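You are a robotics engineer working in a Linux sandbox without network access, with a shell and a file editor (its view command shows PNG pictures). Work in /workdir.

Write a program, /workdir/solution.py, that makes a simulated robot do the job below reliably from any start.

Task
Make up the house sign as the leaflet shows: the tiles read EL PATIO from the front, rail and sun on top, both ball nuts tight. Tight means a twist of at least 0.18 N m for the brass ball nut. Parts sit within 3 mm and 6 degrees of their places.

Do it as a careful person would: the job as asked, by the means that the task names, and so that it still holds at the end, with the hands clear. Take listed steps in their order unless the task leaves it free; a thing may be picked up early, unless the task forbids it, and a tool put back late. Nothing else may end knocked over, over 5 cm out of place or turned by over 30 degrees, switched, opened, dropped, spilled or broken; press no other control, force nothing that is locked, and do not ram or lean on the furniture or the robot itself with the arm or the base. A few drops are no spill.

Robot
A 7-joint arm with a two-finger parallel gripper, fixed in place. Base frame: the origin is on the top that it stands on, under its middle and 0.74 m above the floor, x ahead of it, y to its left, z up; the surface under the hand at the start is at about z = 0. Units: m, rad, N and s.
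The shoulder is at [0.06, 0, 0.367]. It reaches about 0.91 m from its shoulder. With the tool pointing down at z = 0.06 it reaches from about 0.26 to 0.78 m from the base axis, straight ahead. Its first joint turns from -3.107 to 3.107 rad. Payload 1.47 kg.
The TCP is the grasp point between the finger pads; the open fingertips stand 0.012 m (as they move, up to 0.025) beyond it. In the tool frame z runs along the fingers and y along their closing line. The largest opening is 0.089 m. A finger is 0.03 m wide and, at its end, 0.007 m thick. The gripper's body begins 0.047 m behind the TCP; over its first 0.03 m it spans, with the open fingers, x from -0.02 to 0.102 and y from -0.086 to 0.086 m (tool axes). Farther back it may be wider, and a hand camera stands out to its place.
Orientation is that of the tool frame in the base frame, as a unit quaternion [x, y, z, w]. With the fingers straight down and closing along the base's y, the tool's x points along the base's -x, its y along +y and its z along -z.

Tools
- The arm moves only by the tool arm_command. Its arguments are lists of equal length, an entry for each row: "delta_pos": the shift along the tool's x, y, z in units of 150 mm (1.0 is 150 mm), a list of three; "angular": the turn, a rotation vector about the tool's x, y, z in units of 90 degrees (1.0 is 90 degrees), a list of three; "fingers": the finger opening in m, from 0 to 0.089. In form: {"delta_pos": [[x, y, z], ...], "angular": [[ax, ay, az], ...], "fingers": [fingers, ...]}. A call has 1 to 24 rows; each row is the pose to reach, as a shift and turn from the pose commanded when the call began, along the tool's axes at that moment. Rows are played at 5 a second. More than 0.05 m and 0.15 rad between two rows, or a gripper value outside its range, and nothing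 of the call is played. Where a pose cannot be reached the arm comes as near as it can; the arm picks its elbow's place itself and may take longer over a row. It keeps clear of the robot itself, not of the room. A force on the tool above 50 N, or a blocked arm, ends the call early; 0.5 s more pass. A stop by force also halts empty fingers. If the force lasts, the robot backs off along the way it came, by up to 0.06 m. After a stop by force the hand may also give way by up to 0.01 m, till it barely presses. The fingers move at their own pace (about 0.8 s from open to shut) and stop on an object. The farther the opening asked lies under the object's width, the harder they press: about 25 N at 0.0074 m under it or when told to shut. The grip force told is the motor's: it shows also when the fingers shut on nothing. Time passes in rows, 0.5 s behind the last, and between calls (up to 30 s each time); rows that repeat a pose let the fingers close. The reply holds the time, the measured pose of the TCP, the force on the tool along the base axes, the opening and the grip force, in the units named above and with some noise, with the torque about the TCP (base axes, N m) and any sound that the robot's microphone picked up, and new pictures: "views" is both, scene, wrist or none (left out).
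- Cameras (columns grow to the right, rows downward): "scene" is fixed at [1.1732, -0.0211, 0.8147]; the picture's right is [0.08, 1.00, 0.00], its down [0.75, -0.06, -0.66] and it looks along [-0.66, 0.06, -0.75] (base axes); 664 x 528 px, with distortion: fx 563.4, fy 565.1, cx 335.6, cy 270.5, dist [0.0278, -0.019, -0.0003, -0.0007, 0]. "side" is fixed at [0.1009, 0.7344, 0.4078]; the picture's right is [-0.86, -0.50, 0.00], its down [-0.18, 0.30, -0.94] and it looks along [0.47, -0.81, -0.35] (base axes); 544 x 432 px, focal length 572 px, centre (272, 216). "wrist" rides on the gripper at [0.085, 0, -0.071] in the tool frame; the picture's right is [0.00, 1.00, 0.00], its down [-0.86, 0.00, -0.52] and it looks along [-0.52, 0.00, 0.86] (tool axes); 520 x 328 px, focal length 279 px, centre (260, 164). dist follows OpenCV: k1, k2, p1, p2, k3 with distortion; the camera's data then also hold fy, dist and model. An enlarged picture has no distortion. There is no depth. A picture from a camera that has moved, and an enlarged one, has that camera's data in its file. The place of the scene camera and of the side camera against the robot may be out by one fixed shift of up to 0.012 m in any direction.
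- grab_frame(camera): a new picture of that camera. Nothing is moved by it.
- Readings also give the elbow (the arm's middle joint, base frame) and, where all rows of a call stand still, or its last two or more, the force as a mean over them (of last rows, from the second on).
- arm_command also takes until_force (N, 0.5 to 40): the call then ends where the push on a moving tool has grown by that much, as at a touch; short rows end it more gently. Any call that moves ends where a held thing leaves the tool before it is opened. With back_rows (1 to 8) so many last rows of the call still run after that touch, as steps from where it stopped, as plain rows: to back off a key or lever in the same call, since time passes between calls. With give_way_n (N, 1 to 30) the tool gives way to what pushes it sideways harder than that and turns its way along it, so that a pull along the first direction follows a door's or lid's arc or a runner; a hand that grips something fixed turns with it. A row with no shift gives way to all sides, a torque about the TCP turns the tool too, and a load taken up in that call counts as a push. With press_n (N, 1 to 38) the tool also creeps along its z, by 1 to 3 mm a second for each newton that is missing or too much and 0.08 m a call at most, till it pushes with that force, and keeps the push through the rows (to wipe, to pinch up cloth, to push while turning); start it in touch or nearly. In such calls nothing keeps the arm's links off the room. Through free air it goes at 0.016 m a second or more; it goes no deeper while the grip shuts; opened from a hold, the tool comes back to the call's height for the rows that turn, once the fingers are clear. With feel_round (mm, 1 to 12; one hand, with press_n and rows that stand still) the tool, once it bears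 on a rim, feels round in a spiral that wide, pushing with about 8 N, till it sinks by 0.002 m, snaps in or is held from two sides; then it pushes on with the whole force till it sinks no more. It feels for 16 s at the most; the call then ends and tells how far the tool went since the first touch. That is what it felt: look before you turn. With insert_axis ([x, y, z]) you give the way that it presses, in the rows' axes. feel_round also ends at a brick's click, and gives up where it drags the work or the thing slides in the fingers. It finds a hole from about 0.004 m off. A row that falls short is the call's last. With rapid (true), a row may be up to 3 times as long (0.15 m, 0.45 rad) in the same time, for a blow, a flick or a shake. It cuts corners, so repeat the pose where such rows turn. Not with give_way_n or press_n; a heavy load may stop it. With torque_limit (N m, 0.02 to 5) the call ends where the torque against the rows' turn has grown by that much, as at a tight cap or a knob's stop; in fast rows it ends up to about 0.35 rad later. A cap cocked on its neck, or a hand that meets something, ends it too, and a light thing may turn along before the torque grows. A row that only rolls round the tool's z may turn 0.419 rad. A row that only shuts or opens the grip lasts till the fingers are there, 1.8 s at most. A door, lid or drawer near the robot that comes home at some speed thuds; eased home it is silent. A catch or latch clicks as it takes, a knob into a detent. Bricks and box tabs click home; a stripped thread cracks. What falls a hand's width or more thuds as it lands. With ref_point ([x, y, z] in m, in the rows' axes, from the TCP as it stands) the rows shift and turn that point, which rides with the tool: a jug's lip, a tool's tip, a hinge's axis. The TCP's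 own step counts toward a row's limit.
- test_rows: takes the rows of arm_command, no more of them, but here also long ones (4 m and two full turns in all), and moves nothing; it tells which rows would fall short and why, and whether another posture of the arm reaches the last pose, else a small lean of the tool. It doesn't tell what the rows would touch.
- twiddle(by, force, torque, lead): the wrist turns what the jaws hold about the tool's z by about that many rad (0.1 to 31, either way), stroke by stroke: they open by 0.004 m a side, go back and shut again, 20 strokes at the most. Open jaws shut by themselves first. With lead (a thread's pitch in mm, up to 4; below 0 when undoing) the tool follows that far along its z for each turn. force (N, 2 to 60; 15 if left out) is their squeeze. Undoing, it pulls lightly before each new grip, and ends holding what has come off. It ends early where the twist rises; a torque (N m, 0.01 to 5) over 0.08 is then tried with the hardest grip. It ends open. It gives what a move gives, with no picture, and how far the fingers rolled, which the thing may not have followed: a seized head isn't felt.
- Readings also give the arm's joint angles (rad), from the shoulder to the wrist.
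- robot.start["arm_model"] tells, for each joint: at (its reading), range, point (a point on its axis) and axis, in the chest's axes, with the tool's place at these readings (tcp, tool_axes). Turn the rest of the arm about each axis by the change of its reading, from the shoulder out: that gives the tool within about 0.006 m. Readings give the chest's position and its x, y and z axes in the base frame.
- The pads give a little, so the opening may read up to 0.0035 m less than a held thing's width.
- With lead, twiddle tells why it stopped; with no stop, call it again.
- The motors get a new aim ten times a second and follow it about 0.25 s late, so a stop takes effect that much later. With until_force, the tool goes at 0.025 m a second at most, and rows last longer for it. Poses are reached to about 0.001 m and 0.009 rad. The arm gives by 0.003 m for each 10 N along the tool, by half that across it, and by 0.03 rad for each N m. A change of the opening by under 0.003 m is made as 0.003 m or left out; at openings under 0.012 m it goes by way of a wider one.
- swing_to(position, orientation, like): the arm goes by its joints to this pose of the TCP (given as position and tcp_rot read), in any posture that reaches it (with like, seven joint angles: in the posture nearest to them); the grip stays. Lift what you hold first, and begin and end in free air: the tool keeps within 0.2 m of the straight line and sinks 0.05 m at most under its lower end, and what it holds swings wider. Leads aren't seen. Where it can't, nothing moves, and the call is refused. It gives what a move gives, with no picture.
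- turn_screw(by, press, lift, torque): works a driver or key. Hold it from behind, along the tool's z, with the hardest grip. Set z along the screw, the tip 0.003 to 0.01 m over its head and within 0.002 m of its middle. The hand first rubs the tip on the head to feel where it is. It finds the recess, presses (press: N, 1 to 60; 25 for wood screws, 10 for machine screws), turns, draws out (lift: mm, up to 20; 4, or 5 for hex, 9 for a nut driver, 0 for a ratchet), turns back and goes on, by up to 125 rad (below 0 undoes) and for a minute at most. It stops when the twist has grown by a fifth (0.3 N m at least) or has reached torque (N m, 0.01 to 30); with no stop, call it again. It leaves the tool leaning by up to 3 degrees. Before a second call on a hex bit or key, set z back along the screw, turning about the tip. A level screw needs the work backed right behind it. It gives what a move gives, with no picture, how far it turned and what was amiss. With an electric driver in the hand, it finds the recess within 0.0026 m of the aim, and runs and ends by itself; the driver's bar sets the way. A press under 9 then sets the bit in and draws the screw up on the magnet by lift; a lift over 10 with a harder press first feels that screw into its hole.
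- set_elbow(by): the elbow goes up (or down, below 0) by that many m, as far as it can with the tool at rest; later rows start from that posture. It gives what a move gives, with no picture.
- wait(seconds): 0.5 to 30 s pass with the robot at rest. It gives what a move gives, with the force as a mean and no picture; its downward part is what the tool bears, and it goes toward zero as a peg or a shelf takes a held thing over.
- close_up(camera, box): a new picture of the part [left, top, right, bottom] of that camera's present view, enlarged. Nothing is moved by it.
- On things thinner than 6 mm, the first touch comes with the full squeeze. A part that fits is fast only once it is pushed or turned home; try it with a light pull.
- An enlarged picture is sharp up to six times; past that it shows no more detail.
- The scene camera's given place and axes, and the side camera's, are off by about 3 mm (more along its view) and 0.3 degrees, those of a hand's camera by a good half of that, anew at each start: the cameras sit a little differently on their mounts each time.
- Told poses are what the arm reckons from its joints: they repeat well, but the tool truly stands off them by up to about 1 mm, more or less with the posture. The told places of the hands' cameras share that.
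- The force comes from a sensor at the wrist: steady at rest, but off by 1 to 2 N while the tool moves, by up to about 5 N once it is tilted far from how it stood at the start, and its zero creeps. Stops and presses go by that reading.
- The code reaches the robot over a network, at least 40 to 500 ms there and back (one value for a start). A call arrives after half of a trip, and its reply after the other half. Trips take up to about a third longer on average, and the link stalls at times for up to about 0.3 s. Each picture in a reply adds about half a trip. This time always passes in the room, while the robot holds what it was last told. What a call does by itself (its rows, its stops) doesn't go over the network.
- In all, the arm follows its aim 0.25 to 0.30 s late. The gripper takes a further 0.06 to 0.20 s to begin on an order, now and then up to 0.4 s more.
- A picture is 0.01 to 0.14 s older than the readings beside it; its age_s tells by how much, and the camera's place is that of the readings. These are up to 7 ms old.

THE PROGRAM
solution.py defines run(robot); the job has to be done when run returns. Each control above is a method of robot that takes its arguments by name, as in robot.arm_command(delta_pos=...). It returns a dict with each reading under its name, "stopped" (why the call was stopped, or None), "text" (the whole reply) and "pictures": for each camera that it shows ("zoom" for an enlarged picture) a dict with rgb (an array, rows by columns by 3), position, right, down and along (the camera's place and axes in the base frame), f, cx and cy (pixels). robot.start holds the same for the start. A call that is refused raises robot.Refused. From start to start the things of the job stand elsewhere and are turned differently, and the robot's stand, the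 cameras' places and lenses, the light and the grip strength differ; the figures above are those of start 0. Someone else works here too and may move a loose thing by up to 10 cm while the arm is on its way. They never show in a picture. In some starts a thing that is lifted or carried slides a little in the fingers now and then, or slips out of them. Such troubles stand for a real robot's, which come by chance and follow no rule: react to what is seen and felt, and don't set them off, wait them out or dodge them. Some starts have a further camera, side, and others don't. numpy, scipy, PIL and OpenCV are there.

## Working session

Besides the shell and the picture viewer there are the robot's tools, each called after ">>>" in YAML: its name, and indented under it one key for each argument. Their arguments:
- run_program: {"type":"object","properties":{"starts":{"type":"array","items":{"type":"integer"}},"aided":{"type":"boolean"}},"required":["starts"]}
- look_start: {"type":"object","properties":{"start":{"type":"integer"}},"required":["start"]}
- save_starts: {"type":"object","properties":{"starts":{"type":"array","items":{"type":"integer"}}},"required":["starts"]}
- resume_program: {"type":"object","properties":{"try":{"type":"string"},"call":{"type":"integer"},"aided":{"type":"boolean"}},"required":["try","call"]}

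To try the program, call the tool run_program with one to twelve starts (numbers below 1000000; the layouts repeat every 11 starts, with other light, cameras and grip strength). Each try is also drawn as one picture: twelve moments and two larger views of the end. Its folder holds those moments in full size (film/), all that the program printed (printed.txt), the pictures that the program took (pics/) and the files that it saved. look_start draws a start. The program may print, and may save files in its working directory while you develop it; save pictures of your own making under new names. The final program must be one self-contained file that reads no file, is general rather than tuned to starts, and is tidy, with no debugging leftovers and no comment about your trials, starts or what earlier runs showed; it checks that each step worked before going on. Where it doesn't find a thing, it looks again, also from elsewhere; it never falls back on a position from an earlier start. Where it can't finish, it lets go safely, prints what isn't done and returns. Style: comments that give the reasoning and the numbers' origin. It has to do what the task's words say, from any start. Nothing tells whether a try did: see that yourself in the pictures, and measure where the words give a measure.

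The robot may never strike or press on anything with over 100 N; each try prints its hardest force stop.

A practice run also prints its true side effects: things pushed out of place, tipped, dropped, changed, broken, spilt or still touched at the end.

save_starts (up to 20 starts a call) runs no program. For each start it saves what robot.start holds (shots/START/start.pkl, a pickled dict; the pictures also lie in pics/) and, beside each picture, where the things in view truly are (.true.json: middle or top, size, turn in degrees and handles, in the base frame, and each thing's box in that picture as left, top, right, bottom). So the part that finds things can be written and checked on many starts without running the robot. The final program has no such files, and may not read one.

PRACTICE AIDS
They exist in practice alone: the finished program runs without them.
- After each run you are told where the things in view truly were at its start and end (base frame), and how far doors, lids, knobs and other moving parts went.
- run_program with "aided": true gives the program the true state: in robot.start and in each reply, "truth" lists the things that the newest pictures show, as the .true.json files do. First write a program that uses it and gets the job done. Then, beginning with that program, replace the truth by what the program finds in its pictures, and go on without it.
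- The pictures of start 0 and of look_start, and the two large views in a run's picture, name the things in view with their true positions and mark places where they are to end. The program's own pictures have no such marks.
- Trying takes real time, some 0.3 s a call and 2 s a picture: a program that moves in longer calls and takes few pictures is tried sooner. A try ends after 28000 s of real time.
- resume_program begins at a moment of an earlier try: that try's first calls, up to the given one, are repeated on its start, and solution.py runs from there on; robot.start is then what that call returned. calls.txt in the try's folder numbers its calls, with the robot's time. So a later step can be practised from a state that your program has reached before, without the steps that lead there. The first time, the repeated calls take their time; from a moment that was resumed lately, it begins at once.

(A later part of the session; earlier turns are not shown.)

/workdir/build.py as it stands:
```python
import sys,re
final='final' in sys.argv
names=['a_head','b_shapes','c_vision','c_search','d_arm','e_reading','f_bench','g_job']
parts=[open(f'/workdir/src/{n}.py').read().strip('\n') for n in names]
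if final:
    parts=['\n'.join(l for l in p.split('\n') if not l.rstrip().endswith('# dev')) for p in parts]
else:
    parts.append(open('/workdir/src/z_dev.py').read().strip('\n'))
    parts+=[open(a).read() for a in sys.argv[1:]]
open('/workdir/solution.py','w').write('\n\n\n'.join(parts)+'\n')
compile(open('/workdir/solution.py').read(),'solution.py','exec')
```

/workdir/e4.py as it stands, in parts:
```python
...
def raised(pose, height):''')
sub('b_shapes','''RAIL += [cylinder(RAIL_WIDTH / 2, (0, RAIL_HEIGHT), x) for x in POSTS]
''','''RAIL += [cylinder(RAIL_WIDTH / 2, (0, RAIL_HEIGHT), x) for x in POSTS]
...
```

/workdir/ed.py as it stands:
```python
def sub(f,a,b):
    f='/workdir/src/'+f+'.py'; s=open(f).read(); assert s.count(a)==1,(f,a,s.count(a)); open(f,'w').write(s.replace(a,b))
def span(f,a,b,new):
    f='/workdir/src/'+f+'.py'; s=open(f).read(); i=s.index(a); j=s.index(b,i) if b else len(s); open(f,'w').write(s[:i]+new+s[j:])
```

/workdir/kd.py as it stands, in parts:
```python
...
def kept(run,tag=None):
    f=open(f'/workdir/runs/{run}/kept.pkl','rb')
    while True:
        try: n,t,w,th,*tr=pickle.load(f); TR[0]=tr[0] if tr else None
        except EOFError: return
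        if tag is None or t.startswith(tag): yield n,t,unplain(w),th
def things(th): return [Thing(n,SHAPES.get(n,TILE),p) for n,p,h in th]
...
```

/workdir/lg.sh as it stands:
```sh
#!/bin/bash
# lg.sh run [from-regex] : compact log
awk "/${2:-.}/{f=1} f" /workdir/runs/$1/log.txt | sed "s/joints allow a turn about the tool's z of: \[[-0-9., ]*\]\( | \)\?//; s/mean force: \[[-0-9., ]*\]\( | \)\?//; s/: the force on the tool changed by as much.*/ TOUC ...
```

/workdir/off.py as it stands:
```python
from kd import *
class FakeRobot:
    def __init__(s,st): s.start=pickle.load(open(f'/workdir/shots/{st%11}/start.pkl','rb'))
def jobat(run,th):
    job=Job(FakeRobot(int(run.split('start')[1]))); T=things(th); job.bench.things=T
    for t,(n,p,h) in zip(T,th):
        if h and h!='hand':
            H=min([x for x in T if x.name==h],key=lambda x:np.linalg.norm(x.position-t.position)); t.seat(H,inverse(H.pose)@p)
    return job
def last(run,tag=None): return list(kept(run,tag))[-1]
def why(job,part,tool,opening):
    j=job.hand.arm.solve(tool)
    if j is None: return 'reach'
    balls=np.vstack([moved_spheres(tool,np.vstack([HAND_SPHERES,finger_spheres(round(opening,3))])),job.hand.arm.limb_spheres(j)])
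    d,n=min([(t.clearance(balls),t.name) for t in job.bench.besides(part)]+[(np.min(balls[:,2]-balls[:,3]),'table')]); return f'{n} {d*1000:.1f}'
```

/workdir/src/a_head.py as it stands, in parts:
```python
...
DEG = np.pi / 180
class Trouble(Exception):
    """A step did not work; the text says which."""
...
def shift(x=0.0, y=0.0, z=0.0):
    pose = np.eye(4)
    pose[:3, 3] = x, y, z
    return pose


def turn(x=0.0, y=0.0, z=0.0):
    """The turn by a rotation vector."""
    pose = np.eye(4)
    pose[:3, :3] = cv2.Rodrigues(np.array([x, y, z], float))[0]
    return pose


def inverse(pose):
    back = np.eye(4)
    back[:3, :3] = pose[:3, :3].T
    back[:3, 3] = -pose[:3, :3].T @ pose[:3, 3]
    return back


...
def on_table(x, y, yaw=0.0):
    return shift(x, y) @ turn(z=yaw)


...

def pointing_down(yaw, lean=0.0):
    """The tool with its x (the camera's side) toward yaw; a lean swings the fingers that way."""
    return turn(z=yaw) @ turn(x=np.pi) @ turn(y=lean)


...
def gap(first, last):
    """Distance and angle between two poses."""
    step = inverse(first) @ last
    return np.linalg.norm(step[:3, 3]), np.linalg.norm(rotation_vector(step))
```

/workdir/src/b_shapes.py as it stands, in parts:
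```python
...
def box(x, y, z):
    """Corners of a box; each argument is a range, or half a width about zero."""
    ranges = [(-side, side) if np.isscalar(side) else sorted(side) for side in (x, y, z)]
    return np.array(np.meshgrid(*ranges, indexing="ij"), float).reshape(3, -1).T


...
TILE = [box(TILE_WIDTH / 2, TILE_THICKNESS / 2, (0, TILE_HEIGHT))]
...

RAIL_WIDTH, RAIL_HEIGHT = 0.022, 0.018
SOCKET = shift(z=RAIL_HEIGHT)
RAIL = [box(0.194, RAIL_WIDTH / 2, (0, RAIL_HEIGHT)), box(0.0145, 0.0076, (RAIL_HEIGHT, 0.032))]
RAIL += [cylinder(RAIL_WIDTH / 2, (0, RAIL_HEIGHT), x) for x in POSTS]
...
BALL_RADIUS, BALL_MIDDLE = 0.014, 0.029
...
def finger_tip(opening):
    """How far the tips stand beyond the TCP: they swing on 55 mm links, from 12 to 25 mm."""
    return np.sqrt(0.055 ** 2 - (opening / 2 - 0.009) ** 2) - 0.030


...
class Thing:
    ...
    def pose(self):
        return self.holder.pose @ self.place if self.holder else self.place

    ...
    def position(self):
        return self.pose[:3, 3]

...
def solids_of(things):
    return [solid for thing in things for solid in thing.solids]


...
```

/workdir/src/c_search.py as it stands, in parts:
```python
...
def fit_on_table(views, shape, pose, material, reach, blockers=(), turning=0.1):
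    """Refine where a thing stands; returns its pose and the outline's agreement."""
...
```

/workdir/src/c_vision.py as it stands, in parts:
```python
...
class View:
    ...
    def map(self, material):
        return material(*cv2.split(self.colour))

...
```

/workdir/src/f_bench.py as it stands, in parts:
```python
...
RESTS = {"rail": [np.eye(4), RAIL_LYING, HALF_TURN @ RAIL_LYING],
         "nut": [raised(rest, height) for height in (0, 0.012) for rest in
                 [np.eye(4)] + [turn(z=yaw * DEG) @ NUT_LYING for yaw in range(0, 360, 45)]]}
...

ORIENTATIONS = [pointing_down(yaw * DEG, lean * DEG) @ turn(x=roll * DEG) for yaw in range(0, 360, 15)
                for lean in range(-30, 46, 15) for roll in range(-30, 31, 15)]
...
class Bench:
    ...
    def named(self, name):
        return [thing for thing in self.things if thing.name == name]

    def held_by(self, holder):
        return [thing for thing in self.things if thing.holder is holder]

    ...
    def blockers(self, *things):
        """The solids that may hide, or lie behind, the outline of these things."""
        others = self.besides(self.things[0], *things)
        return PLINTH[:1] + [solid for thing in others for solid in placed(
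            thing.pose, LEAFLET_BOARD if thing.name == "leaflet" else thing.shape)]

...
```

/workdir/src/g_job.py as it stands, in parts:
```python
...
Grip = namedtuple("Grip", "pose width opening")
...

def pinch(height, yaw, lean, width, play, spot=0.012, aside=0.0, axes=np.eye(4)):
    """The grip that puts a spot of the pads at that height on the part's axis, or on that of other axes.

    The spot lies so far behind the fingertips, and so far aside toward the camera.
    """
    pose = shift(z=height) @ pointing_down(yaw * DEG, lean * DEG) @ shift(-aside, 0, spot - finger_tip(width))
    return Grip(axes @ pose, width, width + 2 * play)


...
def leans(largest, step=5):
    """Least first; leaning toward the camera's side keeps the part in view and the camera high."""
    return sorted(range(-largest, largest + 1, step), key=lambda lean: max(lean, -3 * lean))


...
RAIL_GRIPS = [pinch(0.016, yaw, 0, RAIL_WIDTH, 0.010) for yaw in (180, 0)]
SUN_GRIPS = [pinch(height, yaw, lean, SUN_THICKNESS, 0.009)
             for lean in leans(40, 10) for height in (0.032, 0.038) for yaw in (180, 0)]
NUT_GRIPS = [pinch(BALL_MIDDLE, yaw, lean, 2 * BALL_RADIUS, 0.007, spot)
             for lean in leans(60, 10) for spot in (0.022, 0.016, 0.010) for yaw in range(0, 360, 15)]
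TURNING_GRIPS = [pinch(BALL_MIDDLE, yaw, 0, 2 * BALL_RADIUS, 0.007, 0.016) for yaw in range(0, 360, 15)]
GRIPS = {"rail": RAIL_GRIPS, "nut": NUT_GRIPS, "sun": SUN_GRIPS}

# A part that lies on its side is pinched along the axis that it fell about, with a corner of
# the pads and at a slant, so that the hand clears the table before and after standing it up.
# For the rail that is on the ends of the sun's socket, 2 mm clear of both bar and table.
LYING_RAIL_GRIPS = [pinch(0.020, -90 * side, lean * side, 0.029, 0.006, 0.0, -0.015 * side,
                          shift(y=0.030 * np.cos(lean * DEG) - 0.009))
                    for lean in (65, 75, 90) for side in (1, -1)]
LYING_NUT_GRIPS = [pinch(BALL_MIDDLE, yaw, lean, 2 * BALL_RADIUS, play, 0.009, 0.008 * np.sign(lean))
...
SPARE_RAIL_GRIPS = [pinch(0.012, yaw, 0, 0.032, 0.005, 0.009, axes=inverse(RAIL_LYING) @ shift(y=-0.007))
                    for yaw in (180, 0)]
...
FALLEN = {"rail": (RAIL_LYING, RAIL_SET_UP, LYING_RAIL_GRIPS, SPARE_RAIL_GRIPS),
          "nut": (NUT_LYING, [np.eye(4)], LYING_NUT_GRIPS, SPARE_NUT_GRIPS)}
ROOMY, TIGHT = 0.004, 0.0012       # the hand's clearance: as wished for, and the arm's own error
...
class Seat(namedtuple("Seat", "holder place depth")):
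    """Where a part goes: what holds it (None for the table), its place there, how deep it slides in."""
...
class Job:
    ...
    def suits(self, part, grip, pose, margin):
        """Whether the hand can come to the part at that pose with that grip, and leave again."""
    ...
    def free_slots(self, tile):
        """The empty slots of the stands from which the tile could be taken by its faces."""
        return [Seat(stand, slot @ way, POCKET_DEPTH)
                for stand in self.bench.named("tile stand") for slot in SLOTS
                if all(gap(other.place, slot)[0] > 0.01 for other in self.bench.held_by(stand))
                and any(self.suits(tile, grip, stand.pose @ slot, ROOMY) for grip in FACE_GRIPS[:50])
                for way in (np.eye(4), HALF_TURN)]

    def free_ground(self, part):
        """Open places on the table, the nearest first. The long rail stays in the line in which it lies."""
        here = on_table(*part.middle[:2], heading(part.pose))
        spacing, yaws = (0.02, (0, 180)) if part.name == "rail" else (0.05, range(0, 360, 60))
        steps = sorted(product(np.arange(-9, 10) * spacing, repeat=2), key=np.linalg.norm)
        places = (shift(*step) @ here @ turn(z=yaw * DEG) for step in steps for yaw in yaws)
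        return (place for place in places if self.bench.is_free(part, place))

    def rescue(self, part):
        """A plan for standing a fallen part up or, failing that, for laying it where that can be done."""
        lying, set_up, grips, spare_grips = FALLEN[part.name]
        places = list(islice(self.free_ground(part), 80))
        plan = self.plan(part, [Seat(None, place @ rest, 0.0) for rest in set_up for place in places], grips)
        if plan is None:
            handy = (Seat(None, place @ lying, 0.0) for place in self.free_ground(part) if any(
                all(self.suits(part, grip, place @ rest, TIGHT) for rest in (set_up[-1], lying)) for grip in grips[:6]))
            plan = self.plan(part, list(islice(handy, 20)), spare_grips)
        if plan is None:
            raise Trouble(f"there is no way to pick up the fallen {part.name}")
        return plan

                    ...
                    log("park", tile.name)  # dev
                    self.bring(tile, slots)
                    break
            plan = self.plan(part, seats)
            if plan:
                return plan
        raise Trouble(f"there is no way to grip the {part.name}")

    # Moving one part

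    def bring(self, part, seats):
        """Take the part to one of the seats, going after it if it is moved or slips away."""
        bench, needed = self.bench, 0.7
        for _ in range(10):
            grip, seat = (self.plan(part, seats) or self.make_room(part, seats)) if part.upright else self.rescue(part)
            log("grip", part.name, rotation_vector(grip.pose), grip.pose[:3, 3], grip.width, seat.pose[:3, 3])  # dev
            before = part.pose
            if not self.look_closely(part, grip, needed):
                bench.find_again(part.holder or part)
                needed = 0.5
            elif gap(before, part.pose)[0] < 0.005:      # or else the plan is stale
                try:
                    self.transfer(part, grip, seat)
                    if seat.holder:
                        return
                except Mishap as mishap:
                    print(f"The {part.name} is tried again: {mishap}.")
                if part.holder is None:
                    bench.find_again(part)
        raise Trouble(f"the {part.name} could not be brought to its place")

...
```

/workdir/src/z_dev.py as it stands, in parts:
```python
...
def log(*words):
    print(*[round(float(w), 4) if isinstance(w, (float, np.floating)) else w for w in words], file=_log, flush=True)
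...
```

```bash
cd /workdir && python3 - <<'E'
from ed import *
sub('g_job','''def pinch(height, yaw, lean, width, play, spot=0.012, aside=0.0, axes=np.eye(4)):''','''def pinch(height, yaw, lean, width, play, spot=0.012, aside=0.0, axes=np.eye(4), roll=0):''')
sub('g_job','''    pose = shift(z=height) @ pointing_down(yaw * DEG, lean * DEG) @ shift(-aside, 0, spot - finger_tip(width))
    return Grip(axes @ pose, width, width + 2 * play)
''','''    pose = axes @ shift(z=height) @ pointing_down(yaw * DEG, lean * DEG, roll * DEG)
    return Grip(pose @ shift(-aside, 0, spot - finger_tip(width)), width, width + 2 * play)
''')
sub('a_head','''def pointing_down(yaw, lean=0.0):
    """The tool with its x (the camera's side) toward yaw; a lean swings the fingers that way."""
    return turn(z=yaw) @ turn(x=np.pi) @ turn(y=lean)
''','''def pointing_down(yaw, lean=0.0, roll=0.0):
    """The tool with its x (the camera's side) toward yaw; a lean swings the fingers that way, a roll sideways."""
    return turn(z=yaw) @ turn(x=np.pi) @ turn(y=lean) @ turn(x=roll)
''')
sub('f_bench','''ORIENTATIONS = [pointing_down(yaw * DEG, lean * DEG) @ turn(x=roll * DEG) for yaw in range(0, 360, 15)''','''ORIENTATIONS = [pointing_down(yaw * DEG, lean * DEG, roll * DEG) for yaw in range(0, 360, 15)''')
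sub('g_job','''GRIPS = {"rail": RAIL_GRIPS, "nut": NUT_GRIPS, "sun": SUN_GRIPS}
''','''GRIPS = {"rail": RAIL_GRIPS, "nut": NUT_GRIPS, "sun": SUN_GRIPS}

# A loose part that stands in a corner is first carried into the open: the rail by the ends of
# the sun's socket, a nut by the fingertips at any slant that keeps the pads off its collar.
CORNER_GRIPS = {"rail": [pinch(0.026, yaw, 0, SOCKET_LENGTH, 0.006, 0.006) for yaw in (90, -90)],
                "nut": [pinch(BALL_MIDDLE, yaw, lean, 2 * BALL_RADIUS, 0.004, 0.007, roll=roll)
                        for roll in (0, 12, -12, 24, -24) for lean in leans(65) for yaw in range(0, 360, 10)]}
''')
sub('g_job','''lean * side, 0.029, 0.006, 0.0,''','''lean * side, SOCKET_LENGTH, 0.006, 0.0,''')
sub('b_shapes','''RAIL_WIDTH, RAIL_HEIGHT = 0.022, 0.018
''','''RAIL_WIDTH, RAIL_HEIGHT, SOCKET_LENGTH = 0.022, 0.018, 0.029
''')
sub('b_shapes','box(0.0145, 0.0076,','box(SOCKET_LENGTH / 2, 0.0076,')
span('g_job','    def rescue(self, part):','    # Moving one part','''    def carry_off(self, part, grips, next_grips, rests):
        """A plan for moving a loose part to where one of the next grips suits it, in each of those rests."""
        seats = (Seat(None, place @ rests[0], 0.0) for place in self.free_ground(part) if any(
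            all(self.suits(part, grip, place @ rest, TIGHT) for rest in rests) for grip in next_grips))
        return self.plan(part, list(islice(seats, 30)), grips)

    def rescue(self, part):
        """A plan for standing a fallen part up or, failing that, for laying it where that can be done."""
        lying, set_up, grips, spare_grips = FALLEN[part.name]
        places = list(islice(self.free_ground(part), 80))
        return (self.plan(part, [Seat(None, place @ rest, 0.0) for rest in set_up for place in places], grips)
                or self.carry_off(part, spare_grips + grips, grips[:6], [lying, set_up[-1]]))

    def make_room(self, part, seats):
        """A plan for a part that no grip suits: it goes elsewhere first, or else the tiles beside it do."""
        if part.name in CORNER_GRIPS:
            return self.carry_off(part, CORNER_GRIPS[part.name], GRIPS[part.name][:24], [np.eye(4)])
        for _ in range(4 if part.shape is TILE else 0):
            near = [tile for tile in self.bench.held_by(part.holder) if gap(tile.pose, part.pose)[0] < 0.06]
            for tile in sorted(near, key=lambda tile: tile is not part):
                slots = [slot for slot in self.free_slots(tile) if gap(slot.pose, part.pose)[0] > 0.06]
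                if self.plan(tile, slots):
                    log("park", tile.name)  # dev
                    self.bring(tile, slots)
                    break
            plan = self.plan(part, seats)
            if plan:
                return plan
        return None

''')
sub('g_job','''            grip, seat = (self.plan(part, seats) or self.make_room(part, seats)) if part.upright else self.rescue(part)
''','''            plan = (self.plan(part, seats) or self.make_room(part, seats)) if part.upright else self.rescue(part)
            if plan is None:
                raise Trouble(f"there is no room to grip the {part.name}")
            grip, seat = plan
''')
E
cat > t_x.py <<'E'
from off import *
from multiprocessing import Pool
import time
C=[(8,.133,.117),(7,0.171,-0.072),(8,.134,.001),(8,0.128,0.06),(8,.133,.104),(8,.13,.038),(8,.132,.048),(8,0.46,-0.562),(8,0.449,-0.553),(1,.131,.032),(3,0.195,-0.033),(3,0.161,-0.029),(3,.173,-.037),(4,0.167,-0.039),(4,0.12,0.152),(4,0.137,0.1)]
def one(c):
    st=[s for s in range(50,61) if s%11==c[0]][0]; run=f'018_start{st}'
    th=next(kept(run,'refine nut'))[3]; job=jobat(run,th); b=job.bench; arm=b.arm
    b.first_solids=solids_of(things(next(kept(run,'refine'))[3])[1:])
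    nut=min(b.named('nut'),key=lambda n:np.linalg.norm(n.position[:2]-c[1:])); nut.place=on_table(*c[1:])
    t=time.process_time(); p=job.make_room(nut,[])
    return c,p and (p[0].pose[:3,2].round(2),p[0].pose[2,1].round(2),p[1].pose[:2,3].round(3)),round(time.process_time()-t)
run='017_start11'; th=last(run)[3]; job=jobat(run,th); b=job.bench; b.first_solids=solids_of(things(next(kept(run,'refine'))[3])[1:])
n,t,(views,pose),_=last(run,'settle'); rail,=b.named('rail')
rail.place=max([fit_on_table(views,RAIL,pose@r,dusky,0.015,b.blockers(rail)) for r in RESTS['rail']],key=lambda f:f[1])[0]
print(rail.pose.round(2),(inverse(b.named('frame')[0].pose)@rail.pose).round(3)); print(job.rescue(rail))
print([why(job,rail,rail.pose@g.pose,g.opening) for g in SPARE_RAIL_GRIPS+LYING_RAIL_GRIPS])
with Pool(2) as p:
    for r in p.map(one,C,1): print(*r)
E
export OMP_NUM_THREADS=1 OPENBLAS_NUM_THREADS=1; time python3 t_x.py
```

```text
[[ 0.67  0.   -0.74  0.49]
 [-0.74  0.   -0.67  0.14]
 [ 0.    1.    0.    0.01]
 [ 0.    0.    0.    1.  ]] [[-0.999 -0.     0.048  0.133]
 [ 0.048 -0.     0.999 -0.092]
 [ 0.     1.     0.     0.011]
 [ 0.     0.     0.     1.   ]]
None
['frame -1.1', 'frame -1.1', 'reach', 'I tile -16.1', 'frame -2.5', 'O tile -5.6', 'frame -1.4', 'frame -1.4']
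(8, 0.133, 0.117) (array([-0.69, -0.21, -0.69]), np.float64(-0.15), array([0.383, 0.067])) 25
(7, 0.171, -0.072) None 126
(8, 0.134, 0.001) (array([-0.7 , -0.12, -0.71]), np.float64(0.0), array([0.384, 0.051])) 85
(8, 0.128, 0.06) (array([-0.71, -0.29, -0.65]), np.float64(-0.29), array([0.378, 0.06 ])) 107
(8, 0.133, 0.104) (array([-0.69, -0.21, -0.69]), np.float64(-0.15), array([0.383, 0.054])) 32
(8, 0.13, 0.038) None 137
(8, 0.132, 0.048) (array([-0.84, -0.13, -0.52]), np.float64(-0.23), array([0.382, 0.048])) 53
(8, 0.46, -0.562) (array([-0.35, -0.21, -0.91]), np.float64(-0.41), array([ 0.56 , -0.462])) 53
(8, 0.449, -0.553) (array([-0.36, -0.2 , -0.91]), np.float64(0.41), array([ 0.549, -0.503])) 60
(1, 0.131, 0.032) (array([-0.84,  0.13, -0.52]), np.float64(0.23), array([0.281, 0.132])) 67
(3, 0.195, -0.033) (array([-0.24, -0.62, -0.75]), np.float64(0.16), array([ 0.445, -0.083])) 30
(3, 0.161, -0.029) (array([-0.38, -0.35, -0.86]), np.float64(0.38), array([0.311, 0.071])) 49
(3, 0.173, -0.037) None 112
(4, 0.167, -0.039) (array([-0.46, -0.41, -0.79]), np.float64(0.35), array([ 0.417, -0.189])) 55
(4, 0.12, 0.152) (array([-0.84, -0.13, -0.52]), np.float64(-0.23), array([0.42 , 0.152])) 68
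(4, 0.137, 0.1) (array([-0.63, -0.21, -0.75]), np.float64(-0.16), array([0.337, 0.25 ])) 16
real	9m28.123s
user	18m0.962s
sys	0m0.453s
```

```bash
cd /workdir && cat > x_corner.py <<'E'
_rng = np.random.default_rng(int(_time.time() * 1000) % 100000)
_seen = []
_plan = Job.plan
_all = list(CORNER_GRIPS["nut"])
def _plan2(self, part, seats, grips=None):
    if grips is None and part.name in CORNER_GRIPS and part not in _seen:
        _seen.append(part)
        G = [g for g in _all if abs(g.pose[2, 1]) > 0.14]
        CORNER_GRIPS["nut"] = [G[i] for i in _rng.permutation(len(G))[:600]]
        log("CORNER", part.name)
        return None
    return _plan(self, part, seats, grips)
Job.plan = _plan2
def _no_tiles(self, frame):
    self.to_do = self.to_do[10:]
Job.set_tiles = _no_tiles
Job.read_sign = lambda self, frame: None
def _no_tighten(self, nut): pass
Job.tighten = _no_tighten
_bring = Job.bring
Job.bring = lambda self, part, seats: None if part.name == "sun" else _bring(self, part, seats)
Bench.read_tiles = lambda self, wanted: None
E
python3 build.py x_corner.py
```

```text
(no output)
```

>>> run_program:
  starts: [52,4,3]
  aided: true

```text
start 52: the program ran to its end; ended at 364 s after 189 calls; force stops 0; side effects: none; picture: runs/020_start52/film.png
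truly, at the start (base frame, m): lemon tile middle [0.653, -0.391, 0.05], turned 150.0 degrees; letter e tile middle [0.27, 0.22, 0.05], turned 128.0 degrees; letter l tile middle [0.72, -0.325, 0.05], turned 150.0 degrees; flower tile middle [0.215, 0.145, 0.05], turned 128.0 degrees; letter p tile middle [0.332, 0.141, 0.05], turned 128.0 degrees; letter a tile middle [0.677, -0.3, 0.05], turned 150.0 degrees; letter t tile middle [0.246, 0.105, 0.05], turned 128.0 degrees; letter i tile middle [0.61, -0.366, 0.05], turned 150.0 degrees; letter o tile middle [0.633, -0.275, 0.05], turned 150.0 degrees; lemon tile middle [0.301, 0.181, 0.05], turned 128.0 degrees; top rail middle [0.572, -0.082, 0.016], turned 134.0 degrees; sun crest middle [0.231, -0.102, 0.044], turned 153.0 degrees; brass ball nut middle [0.485, -0.516, 0.022], turned 136.0 degrees; brass ball nut middle [0.191, 0.052, 0.022], turned 155.0 degrees; tile stand middle [0.266, 0.153, 0.013], turned 128.0 degrees; crest stand middle [0.231, -0.102, 0.013], turned 153.0 degrees
truly, at the end (base frame, m): lemon tile middle [0.653, -0.391, 0.05], turned 150.0 degrees; letter e tile middle [0.27, 0.22, 0.05], turned 128.0 degrees; letter l tile middle [0.72, -0.325, 0.05], turned 150.0 degrees; flower tile middle [0.215, 0.145, 0.05], turned 128.0 degrees; letter p tile middle [0.332, 0.141, 0.05], turned 128.0 degrees; letter a tile middle [0.677, -0.3, 0.05], turned 150.0 degrees; letter t tile middle [0.246, 0.105, 0.05], turned 128.0 degrees; letter i tile middle [0.61, -0.366, 0.05], turned 150.0 degrees; letter o tile middle [0.633, -0.275, 0.05], turned 150.0 degrees; lemon tile middle [0.301, 0.181, 0.05], turned 128.0 degrees; top rail middle [0.445, -0.163, 0.105], turned 135.0 degrees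; sun crest middle [0.231, -0.102, 0.044], turned 153.0 degrees; brass ball nut middle [0.59, -0.307, 0.135], turned -28.0 degrees; brass ball nut middle [0.301, -0.018, 0.135], turned -72.0 degrees; tile stand middle [0.266, 0.153, 0.013], turned 128.0 degrees; crest stand middle [0.231, -0.102, 0.013], turned 153.0 degrees
The nut is tried again: the fingers missed it.
The sign is made up.
real 308 cpu 45 calls 189

start 4: the program ran to its end; ended at 393 s after 219 calls; force stops 0; side effects: none; picture: runs/020_start4/film.png
truly, at the start (base frame, m): lemon tile middle [0.695, -0.327, 0.05], turned 100.0 degrees; letter e tile middle [0.268, 0.235, 0.05], turned 126.0 degrees; letter l tile middle [0.788, -0.337, 0.05], turned 100.0 degrees; flower tile middle [0.211, 0.162, 0.05], turned 126.0 degrees; letter p tile middle [0.328, 0.155, 0.05], turned 126.0 degrees; letter a tile middle [0.779, -0.287, 0.05], turned 100.0 degrees; letter t tile middle [0.24, 0.121, 0.05], turned 126.0 degrees; letter i tile middle [0.687, -0.278, 0.05], turned 100.0 degrees; letter o tile middle [0.771, -0.238, 0.05], turned 100.0 degrees; lemon tile middle [0.298, 0.195, 0.05], turned 126.0 degrees; top rail middle [0.556, 0.047, 0.016], turned 133.0 degrees; sun crest middle [0.37, -0.063, 0.044], turned 128.0 degrees; brass ball nut middle [0.549, -0.314, 0.022], turned 47.0 degrees; brass ball nut middle [0.148, 0.058, 0.022], turned 141.0 degrees; tile stand middle [0.262, 0.168, 0.013], turned 126.0 degrees; crest stand middle [0.37, -0.063, 0.013], turned 128.0 degrees
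truly, at the end (base frame, m): lemon tile middle [0.695, -0.327, 0.05], turned 100.0 degrees; letter e tile middle [0.268, 0.235, 0.05], turned 126.0 degrees; letter l tile middle [0.788, -0.337, 0.05], turned 100.0 degrees; flower tile middle [0.211, 0.162, 0.05], turned 126.0 degrees; letter p tile middle [0.328, 0.155, 0.05], turned 126.0 degrees; letter a tile middle [0.779, -0.287, 0.05], turned 100.0 degrees; letter t tile middle [0.24, 0.121, 0.05], turned 126.0 degrees; letter i tile middle [0.687, -0.278, 0.05], turned 100.0 degrees; letter o tile middle [0.771, -0.238, 0.05], turned 100.0 degrees; lemon tile middle [0.298, 0.195, 0.05], turned 126.0 degrees; top rail middle [0.481, -0.056, 0.105], turned 135.0 degrees; sun crest middle [0.37, -0.063, 0.044], turned 128.0 degrees; brass ball nut middle [0.625, -0.201, 0.135], turned -177.0 degrees; brass ball nut middle [0.337, 0.088, 0.135], turned -81.0 degrees; tile stand middle [0.262, 0.168, 0.013], turned 126.0 degrees; crest stand middle [0.37, -0.063, 0.013], turned 128.0 degrees
The sign is made up.
real 329 cpu 27 calls 219

start 3: the program ran to its end; ended at 416 s after 197 calls; force stops 0; side effects: none; picture: runs/020_start3/film.png
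truly, at the start (base frame, m): lemon tile middle [0.7, -0.258, 0.05], turned 143.0 degrees; letter e tile middle [0.244, 0.295, 0.05], turned 142.0 degrees; letter l tile middle [0.774, -0.201, 0.05], turned 143.0 degrees; flower tile middle [0.209, 0.209, 0.05], turned 142.0 degrees; letter p tile middle [0.323, 0.234, 0.05], turned 142.0 degrees; letter a tile middle [0.734, -0.171, 0.05], turned 143.0 degrees; letter t tile middle [0.248, 0.178, 0.05], turned 142.0 degrees; letter i tile middle [0.66, -0.228, 0.05], turned 143.0 degrees; letter o tile middle [0.694, -0.141, 0.05], turned 143.0 degrees; lemon tile middle [0.284, 0.265, 0.05], turned 142.0 degrees; top rail middle [0.562, 0.136, 0.016], turned 130.0 degrees; sun crest middle [0.374, -0.002, 0.044], turned 108.0 degrees; brass ball nut middle [0.618, -0.279, 0.022], turned 40.0 degrees; brass ball nut middle [0.195, 0.009, 0.022], turned 109.0 degrees; crest stand middle [0.374, -0.002, 0.013], turned 108.0 degrees; tile stand middle [0.256, 0.229, 0.013], turned 142.0 degrees
truly, at the end (base frame, m): lemon tile middle [0.7, -0.258, 0.05], turned 143.0 degrees; letter e tile middle [0.244, 0.295, 0.05], turned 142.0 degrees; letter l tile middle [0.774, -0.201, 0.05], turned 143.0 degrees; flower tile middle [0.209, 0.209, 0.05], turned 142.0 degrees; letter p tile middle [0.323, 0.234, 0.05], turned 142.0 degrees; letter a tile middle [0.734, -0.171, 0.05], turned 143.0 degrees; letter t tile middle [0.248, 0.178, 0.05], turned 142.0 degrees; letter i tile middle [0.66, -0.228, 0.05], turned 143.0 degrees; letter o tile middle [0.694, -0.141, 0.05], turned 143.0 degrees; lemon tile middle [0.284, 0.265, 0.05], turned 142.0 degrees; top rail middle [0.516, -0.021, 0.105], turned 135.0 degrees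; sun crest middle [0.374, -0.002, 0.044], turned 108.0 degrees; brass ball nut middle [0.66, -0.165, 0.135], turned -127.0 degrees; brass ball nut middle [0.372, 0.123, 0.135], turned -58.0 degrees; crest stand middle [0.374, -0.002, 0.013], turned 108.0 degrees; tile stand middle [0.256, 0.229, 0.013], turned 142.0 degrees
The sign is made up.
real 342 cpu 33 calls 197
```

```bash
cd /workdir && for s in 52 4 3; do echo == $s; ./lg.sh 020_start$s 'CORNER' 150 | grep -E 'CORNER|^grip|HELD|heard|short|unfold|refused|^slid' | uniq; done
```

```text
== 52
CORNER rail
grip rail [2.2214 2.2214 0.    ] [-0.      0.      0.0447] 0.029 [ 0.5717 -0.0836  0.    ]
   TRUE HELD top rail [0.572, -0.082, 0.016] err [ 0.1 -0.2 -0.1] yaw 134.0 134 tilt 0
   TRUE HELD top rail [0.572, -0.084, 0.126] err [ 0.  -0.4 -0.3] yaw 134.0 134 tilt 0
grip rail [0.     3.1416 0.    ] [-0.    -0.     0.029] 0.022 [ 0.4452 -0.163   0.089 ]
   TRUE HELD top rail [0.573, -0.084, 0.016] err [0.6 0.  0.3] yaw 134.0 134 tilt 0
   TRUE HELD top rail [0.445, -0.163, 0.215] err [-0.3  0.  -0.5] yaw 135.0 135 tilt 0
CORNER nut
grip nut [ 2.6938 -0.1083 -0.6446] [0.008  0.0059 0.0437] 0.028 [ 0.5341 -0.5175  0.    ]
   TRUE HELD brass ball nut [0.485, -0.517, 0.022] err [-0.8  1.   0.8] yaw 137.0 0 tilt 1
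   TRUE HELD brass ball nut [0.534, -0.519, 0.131] err [-1.1  0.8  1. ] yaw -163.0 59 tilt 1
grip nut [3.1416 0.     0.    ] [0.     0.     0.0318] 0.028 [ 0.5896 -0.3072  0.114 ]
   TRUE HELD brass ball nut [0.535, -0.519, 0.022] err [-0.4  0.1 -0.6] yaw -163.0 0 tilt 0
   TRUE HELD brass ball nut [0.59, -0.308, 0.246] err [-0.9 -0.1 -0.6] yaw -28.0 135 tilt 0
CORNER nut
grip nut [ 1.5302 -2.2742 -0.3397] [0.0078 0.0002 0.045 ] 0.028 [0.3401 0.05   0.    ]
grip nut [-1.9269  1.9269  0.5163] [ 0.     -0.0074  0.0418] 0.028 [ 0.3009 -0.0189  0.114 ]
   TRUE HELD brass ball nut [0.22, -0.024, 0.022] err [-1.2 -0.7 -0. ] yaw 154.0 2 tilt 0
   TRUE HELD brass ball nut [0.301, -0.019, 0.245] err [-0.3  0.4  0.1] yaw -72.0 135 tilt 0
== 4
CORNER rail
grip rail [2.2214 2.2214 0.    ] [-0.      0.      0.0447] 0.029 [0.5384 0.047  0.    ]
   TRUE HELD top rail [0.556, 0.046, 0.016] err [ 1.9 -0.4  0.8] yaw 133.0 133 tilt 0
   TRUE HELD top rail [0.537, 0.046, 0.125] err [1.6 0.2 1.2] yaw 133.0 133 tilt 0
grip rail [0.     3.1416 0.    ] [-0.    -0.     0.029] 0.022 [ 0.4816 -0.056   0.089 ]
   TRUE HELD top rail [0.539, 0.047, 0.016] err [-0.2  0.3 -0.1] yaw 133.0 133 tilt 0
   TRUE HELD top rail [0.481, -0.056, 0.215] err [-0.1  0.2 -0.3] yaw 135.0 135 tilt 0
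CORNER nut
grip nut [ 1.7402 -2.2067  0.9197] [-0.004   0.0101  0.0431] 0.028 [ 0.5516 -0.3145  0.    ]
   TRUE HELD brass ball nut [0.55, -0.314, 0.022] err [ 1.  -0.9  0.7] yaw 47.0 0 tilt 0
   TRUE HELD brass ball nut [0.552, -0.316, 0.131] err [0.5 0.  1.6] yaw 47.0 0 tilt 0
grip nut [3.1416 0.     0.    ] [0.     0.     0.0318] 0.028 [ 0.626  -0.2002  0.114 ]
   TRUE HELD brass ball nut [0.552, -0.315, 0.022] err [-1.2  0.1 -0.5] yaw 47.0 -2 tilt 0
   TRUE HELD brass ball nut [0.626, -0.201, 0.246] err [-1.1 -0.6 -0.5] yaw -176.0 135 tilt 0
slid 2.5
CORNER nut
grip nut [-2.7654  0.1058  1.0065] [ 0.0112 -0.0037  0.0423] 0.028 [0.3495 0.2598 0.    ]
   TRUE HELD brass ball nut [0.148, 0.059, 0.022] err [-1.9 -0.1  0.9] yaw 141.0 -1 tilt 1
   TRUE HELD brass ball nut [0.349, 0.26, 0.132] err [-0.7  0.1  0.2] yaw 143.0 0 tilt 2
grip nut [3.1416 0.     0.    ] [0.     0.     0.0318] 0.028 [0.3373 0.0881 0.114 ]
   TRUE HELD brass ball nut [0.349, 0.259, 0.022] err [-0.7 -0.1 -0.4] yaw 143.0 0 tilt 0
   TRUE HELD brass ball nut [0.338, 0.088, 0.246] err [-0.8  0.1 -0.1] yaw -81.0 135 tilt 0
== 3
CORNER rail
grip rail [2.2214 2.2214 0.    ] [-0.      0.      0.0447] 0.029 [0.5627 0.1373 0.    ]
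   TRUE HELD top rail [0.562, 0.135, 0.016] err [ 1.  -0.1  0.1] yaw 130.0 130 tilt 0
   TRUE HELD top rail [0.562, 0.137, 0.126] err [1.  0.3 0.4] yaw 130.0 130 tilt 0
grip rail [0.     3.1416 0.    ] [-0.    -0.     0.029] 0.022 [ 0.5168 -0.0211  0.089 ]
   TRUE HELD top rail [0.563, 0.137, 0.016] err [-0.6  0.2  0.1] yaw 130.0 130 tilt 0
   TRUE HELD top rail [0.516, -0.02, 0.215] err [-0.8 -0.5  0. ] yaw 135.0 135 tilt 0
CORNER nut
grip nut [-1.5788  2.3225 -0.0297] [-0.005  -0.003   0.0458] 0.028 [ 0.6196 -0.2779  0.    ]
   TRUE HELD brass ball nut [0.618, -0.279, 0.022] err [-0.1  0.1 -0.6] yaw 40.0 0 tilt 0
   TRUE HELD brass ball nut [0.619, -0.278, 0.132] err [-0.3  0.1 -0.4] yaw 100.0 61 tilt 0
grip nut [2.2214 2.2214 0.    ] [-0.      0.      0.0318] 0.028 [ 0.6612 -0.1652  0.114 ]
   TRUE HELD brass ball nut [0.62, -0.278, 0.022] err [-0.7 -0.2 -0.3] yaw 101.0 3 tilt 0
   TRUE HELD brass ball nut [0.662, -0.165, 0.245] err [-0.3 -0.4  0.4] yaw -127.0 135 tilt 0
CORNER nut
grip nut [-1.9801 -2.2301  0.7377] [0.0064 0.0054 0.0447] 0.028 [ 0.4449 -0.089   0.    ]
   TRUE HELD brass ball nut [0.194, 0.009, 0.022] err [-0.  -0.8  0.4] yaw 109.0 -3 tilt 0
   TRUE HELD brass ball nut [0.445, -0.088, 0.131] err [-0.3 -0.6  0.8] yaw -8.0 -120 tilt 0
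grip nut [3.1416 0.     0.    ] [0.     0.     0.0318] 0.028 [0.3724 0.123  0.114 ]
   TRUE HELD brass ball nut [0.444, -0.089, 0.022] err [ 0.5 -0.2 -0.2] yaw -8.0 -175 tilt 0
   TRUE HELD brass ball nut [0.372, 0.123, 0.246] err [ 0.2 -0.1 -0.1] yaw -58.0 135 tilt 0
```

```bash
cd /workdir && cp -r src bak/src_020 && python3 build.py x_drop.py
```

```text
(no output)
```

>>> run_program:
  starts: [6,9,10,19,1]
  aided: true

```text
start 6: the program ran to its end; ended at 509 s after 287 calls; force stops 0; side effects: none; picture: runs/021_start6/film.png
truly, at the start (base frame, m): lemon tile middle [0.72, -0.393, 0.05], turned 162.0 degrees; letter e tile middle [0.303, 0.247, 0.05], turned 112.0 degrees; letter l tile middle [0.773, -0.315, 0.05], turned 162.0 degrees; flower tile middle [0.229, 0.19, 0.05], turned 112.0 degrees; letter p tile middle [0.34, 0.154, 0.05], turned 112.0 degrees; letter a tile middle [0.725, -0.3, 0.05], turned 162.0 degrees; letter t tile middle [0.247, 0.144, 0.05], turned 112.0 degrees; letter i tile middle [0.673, -0.377, 0.05], turned 162.0 degrees; letter o tile middle [0.678, -0.284, 0.05], turned 162.0 degrees; lemon tile middle [0.321, 0.2, 0.05], turned 112.0 degrees; top rail middle [0.564, -0.026, 0.016], turned -32.0 degrees; sun crest middle [0.229, -0.069, 0.044], turned 163.0 degrees; brass ball nut middle [0.596, -0.422, 0.022], turned 57.0 degrees; brass ball nut middle [0.204, 0.082, 0.022], turned 130.0 degrees; house sign leaflet middle [0.368, -0.391, 0.133], turned 135.0 degrees; crest stand middle [0.229, -0.069, 0.013], turned 163.0 degrees
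truly, at the end (base frame, m): lemon tile middle [0.72, -0.393, 0.05], turned 162.0 degrees; letter e tile middle [0.303, 0.247, 0.05], turned 112.0 degrees; letter l tile middle [0.773, -0.315, 0.05], turned 162.0 degrees; flower tile middle [0.229, 0.19, 0.05], turned 112.0 degrees; letter p tile middle [0.34, 0.154, 0.05], turned 112.0 degrees; letter a tile middle [0.725, -0.3, 0.05], turned 162.0 degrees; letter t tile middle [0.247, 0.144, 0.05], turned 112.0 degrees; letter i tile middle [0.673, -0.377, 0.05], turned 162.0 degrees; letter o tile middle [0.678, -0.284, 0.05], turned 162.0 degrees; lemon tile middle [0.321, 0.2, 0.05], turned 112.0 degrees; top rail middle [0.48, -0.127, 0.105], turned 135.0 degrees; sun crest middle [0.229, -0.069, 0.044], turned 163.0 degrees; brass ball nut middle [0.625, -0.271, 0.135], turned -102.0 degrees; brass ball nut middle [0.16, 0.114, 0.013], turned 27.0 degrees; tile stand middle [0.28, 0.184, 0.013], turned 112.0 degrees; crest stand middle [0.229, -0.069, 0.013], turned 163.0 degrees
The rail is tried again: TEST drop.
The nut is tried again: the fingers missed it.
The nut is tried again: TEST drop.
The nut is tried again: TEST drop.
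Stopped: there is no room to grip the nut. Not done: nut, sun.
real 492 cpu 95 calls 287

start 9: the program ran to its end; ended at 675 s after 379 calls; force stops 0; side effects: none; picture: runs/021_start9/film.png
truly, at the start (base frame, m): lemon tile middle [0.723, -0.334, 0.05], turned 131.0 degrees; letter e tile middle [0.294, 0.237, 0.05], turned 128.0 degrees; letter l tile middle [0.807, -0.293, 0.05], turned 131.0 degrees; flower tile middle [0.239, 0.162, 0.05], turned 128.0 degrees; letter p tile middle [0.356, 0.158, 0.05], turned 128.0 degrees; letter a tile middle [0.774, -0.256, 0.05], turned 131.0 degrees; letter t tile middle [0.27, 0.122, 0.05], turned 128.0 degrees; letter i tile middle [0.69, -0.296, 0.05], turned 131.0 degrees; letter o tile middle [0.741, -0.218, 0.05], turned 131.0 degrees; lemon tile middle [0.325, 0.197, 0.05], turned 128.0 degrees; top rail middle [0.574, 0.062, 0.016], turned 141.0 degrees; sun crest middle [0.343, -0.047, 0.044], turned 129.0 degrees; brass ball nut middle [0.567, -0.285, 0.022], turned 68.0 degrees; brass ball nut middle [0.241, 0.069, 0.022], turned 122.0 degrees; tile stand middle [0.29, 0.17, 0.013], turned 128.0 degrees
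truly, at the end (base frame, m): lemon tile middle [0.723, -0.334, 0.05], turned 131.0 degrees; letter e tile middle [0.294, 0.237, 0.05], turned 128.0 degrees; letter l tile middle [0.807, -0.293, 0.05], turned 131.0 degrees; flower tile middle [0.239, 0.162, 0.05], turned 128.0 degrees; letter p tile middle [0.356, 0.158, 0.05], turned 128.0 degrees; letter a tile middle [0.774, -0.256, 0.05], turned 131.0 degrees; letter t tile middle [0.27, 0.122, 0.05], turned 128.0 degrees; letter i tile middle [0.69, -0.296, 0.05], turned 131.0 degrees; letter o tile middle [0.741, -0.218, 0.05], turned 131.0 degrees; lemon tile middle [0.325, 0.198, 0.05], turned 128.0 degrees; top rail middle [0.517, -0.092, 0.105], turned 135.0 degrees; sun crest middle [0.343, -0.047, 0.044], turned 129.0 degrees; brass ball nut middle [0.66, -0.236, 0.135], turned 4.0 degrees; brass ball nut middle [0.372, 0.052, 0.135], turned -71.0 degrees; crest stand middle [0.343, -0.047, 0.013], turned 129.0 degrees; tile stand middle [0.29, 0.17, 0.013], turned 128.0 degrees
The rail is tried again: TEST drop.
The nut is tried again: TEST drop.
The nut is tried again: TEST drop.
The sign is made up.
real 627 cpu 116 calls 379

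start 10: the program ran to its end; ended at 551 s after 326 calls; force stops 0; side effects: none; picture: runs/021_start10/film.png
truly, at the start (base frame, m): lemon tile middle [0.751, -0.325, 0.05], turned 151.0 degrees; letter e tile middle [0.246, 0.235, 0.05], turned 158.0 degrees; letter l tile middle [0.816, -0.259, 0.05], turned 151.0 degrees; flower tile middle [0.235, 0.143, 0.05], turned 158.0 degrees; letter p tile middle [0.339, 0.198, 0.05], turned 158.0 degrees; letter a tile middle [0.773, -0.235, 0.05], turned 151.0 degrees; letter t tile middle [0.282, 0.124, 0.05], turned 158.0 degrees; letter i tile middle [0.707, -0.301, 0.05], turned 151.0 degrees; letter o tile middle [0.729, -0.21, 0.05], turned 151.0 degrees; lemon tile middle [0.292, 0.217, 0.05], turned 158.0 degrees; top rail middle [0.68, -0.043, 0.016], turned -46.0 degrees; sun crest middle [0.254, -0.085, 0.044], turned 135.0 degrees; brass ball nut middle [0.538, -0.341, 0.022], turned 118.0 degrees; brass ball nut middle [0.333, -0.024, 0.022], turned 153.0 degrees; crest stand middle [0.254, -0.085, 0.013], turned 135.0 degrees; tile stand middle [0.275, 0.175, 0.013], turned 158.0 degrees
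truly, at the end (base frame, m): lemon tile middle [0.751, -0.325, 0.05], turned 151.0 degrees; letter e tile middle [0.246, 0.235, 0.05], turned 158.0 degrees; letter l tile middle [0.816, -0.259, 0.05], turned 151.0 degrees; flower tile middle [0.235, 0.143, 0.05], turned 158.0 degrees; letter p tile middle [0.339, 0.198, 0.05], turned 158.0 degrees; letter a tile middle [0.773, -0.235, 0.05], turned 151.0 degrees; letter t tile middle [0.282, 0.124, 0.05], turned 158.0 degrees; letter i tile middle [0.707, -0.301, 0.05], turned 151.0 degrees; letter o tile middle [0.729, -0.21, 0.05], turned 151.0 degrees; lemon tile middle [0.292, 0.217, 0.05], turned 158.0 degrees; top rail middle [0.516, -0.091, 0.105], turned -45.0 degrees; sun crest middle [0.254, -0.085, 0.044], turned 135.0 degrees; brass ball nut middle [0.66, -0.236, 0.135], turned -148.0 degrees; brass ball nut middle [0.372, 0.052, 0.135], turned -49.0 degrees; tile stand middle [0.275, 0.175, 0.013], turned 158.0 degrees; crest stand middle [0.254, -0.085, 0.013], turned 135.0 degrees
The rail is tried again: TEST drop.
The nut is tried again: TEST drop.
The nut is tried again: TEST drop.
The sign is made up.
real 493 cpu 56 calls 324

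start 19: the program ran to its end; ended at 443 s after 263 calls; force stops 0; side effects: none; picture: runs/021_start19/film.png
truly, at the start (base frame, m): lemon tile middle [0.653, -0.391, 0.05], turned 150.0 degrees; letter e tile middle [0.27, 0.22, 0.05], turned 128.0 degrees; letter l tile middle [0.72, -0.325, 0.05], turned 150.0 degrees; flower tile middle [0.215, 0.145, 0.05], turned 128.0 degrees; letter p tile middle [0.332, 0.141, 0.05], turned 128.0 degrees; letter a tile middle [0.677, -0.3, 0.05], turned 150.0 degrees; letter t tile middle [0.246, 0.105, 0.05], turned 128.0 degrees; letter i tile middle [0.61, -0.366, 0.05], turned 150.0 degrees; letter o tile middle [0.633, -0.275, 0.05], turned 150.0 degrees; lemon tile middle [0.301, 0.181, 0.05], turned 128.0 degrees; top rail middle [0.572, -0.082, 0.016], turned 134.0 degrees; sun crest middle [0.231, -0.102, 0.044], turned 153.0 degrees; brass ball nut middle [0.485, -0.516, 0.022], turned 136.0 degrees; brass ball nut middle [0.191, 0.052, 0.022], turned 155.0 degrees; house sign leaflet middle [0.264, -0.377, 0.133], turned 133.0 degrees; crest stand middle [0.231, -0.102, 0.013], turned 153.0 degrees
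truly, at the end (base frame, m): lemon tile middle [0.653, -0.391, 0.05], turned 150.0 degrees; letter e tile middle [0.27, 0.22, 0.05], turned 128.0 degrees; letter l tile middle [0.72, -0.325, 0.05], turned 150.0 degrees; flower tile middle [0.215, 0.145, 0.05], turned 128.0 degrees; letter p tile middle [0.332, 0.141, 0.05], turned 128.0 degrees; letter a tile middle [0.677, -0.3, 0.05], turned 150.0 degrees; letter t tile middle [0.246, 0.105, 0.05], turned 128.0 degrees; letter i tile middle [0.61, -0.366, 0.05], turned 150.0 degrees; letter o tile middle [0.633, -0.275, 0.05], turned 150.0 degrees; lemon tile middle [0.301, 0.181, 0.05], turned 128.0 degrees; top rail middle [0.446, -0.163, 0.105], turned 135.0 degrees; sun crest middle [0.231, -0.102, 0.044], turned 153.0 degrees; brass ball nut middle [0.59, -0.307, 0.135], turned 156.0 degrees; brass ball nut middle [0.181, -0.035, 0.013], turned 145.0 degrees; crest stand middle [0.231, -0.102, 0.013], turned 153.0 degrees; tile stand middle [0.266, 0.153, 0.013], turned 128.0 degrees
The rail is tried again: TEST drop.
The nut is tried again: TEST drop.
The nut is tried again: it slipped.
The nut is tried again: TEST drop.
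Stopped: there is no room to grip the nut. Not done: nut, sun.
real 429 cpu 78 calls 262

start 1: the program ran to its end; ended at 737 s after 348 calls; force stops 0; side effects: none; picture: runs/021_start1/film.png
truly, at the start (base frame, m): lemon tile middle [0.675, -0.263, 0.05], turned 132.0 degrees; letter e tile middle [0.215, 0.362, 0.05], turned 167.0 degrees; letter l tile middle [0.759, -0.221, 0.05], turned 132.0 degrees; flower tile middle [0.219, 0.268, 0.05], turned 167.0 degrees; letter p tile middle [0.312, 0.339, 0.05], turned 167.0 degrees; letter a tile middle [0.725, -0.184, 0.05], turned 132.0 degrees; letter t tile middle [0.267, 0.257, 0.05], turned 167.0 degrees; letter i tile middle [0.641, -0.226, 0.05], turned 132.0 degrees; letter o tile middle [0.691, -0.147, 0.05], turned 132.0 degrees; lemon tile middle [0.264, 0.35, 0.05], turned 167.0 degrees; top rail middle [0.611, 0.118, 0.016], turned 139.0 degrees; sun crest middle [0.372, -0.031, 0.044], turned 121.0 degrees; brass ball nut middle [0.595, -0.258, 0.022], turned 147.0 degrees; brass ball nut middle [0.184, 0.087, 0.022], turned 130.0 degrees; house sign leaflet middle [0.352, -0.287, 0.133], turned 126.0 degrees; crest stand middle [0.372, -0.031, 0.013], turned 121.0 degrees
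truly, at the end (base frame, m): lemon tile middle [0.675, -0.263, 0.05], turned 132.0 degrees; letter e tile middle [0.215, 0.362, 0.05], turned 167.0 degrees; letter l tile middle [0.759, -0.221, 0.05], turned 132.0 degrees; flower tile middle [0.219, 0.268, 0.05], turned 167.0 degrees; letter p tile middle [0.312, 0.339, 0.05], turned 167.0 degrees; letter a tile middle [0.725, -0.184, 0.05], turned 132.0 degrees; letter t tile middle [0.267, 0.257, 0.05], turned 167.0 degrees; letter i tile middle [0.641, -0.226, 0.05], turned 132.0 degrees; letter o tile middle [0.691, -0.147, 0.05], turned 132.0 degrees; lemon tile middle [0.264, 0.35, 0.05], turned 167.0 degrees; top rail middle [0.48, 0.014, 0.105], turned -45.0 degrees; sun crest middle [0.372, -0.031, 0.044], turned 121.0 degrees; brass ball nut middle [0.625, -0.13, 0.135], turned 174.0 degrees; brass ball nut middle [0.337, 0.158, 0.135], turned -38.0 degrees; tile stand middle [0.253, 0.306, 0.013], turned 167.0 degrees; crest stand middle [0.372, -0.031, 0.013], turned 121.0 degrees
The rail is tried again: TEST drop.
The nut is tried again: TEST drop.
The nut is tried again: it slipped.
The nut is tried again: TEST drop.
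The sign is made up.
real 620 cpu 124 calls 347
```

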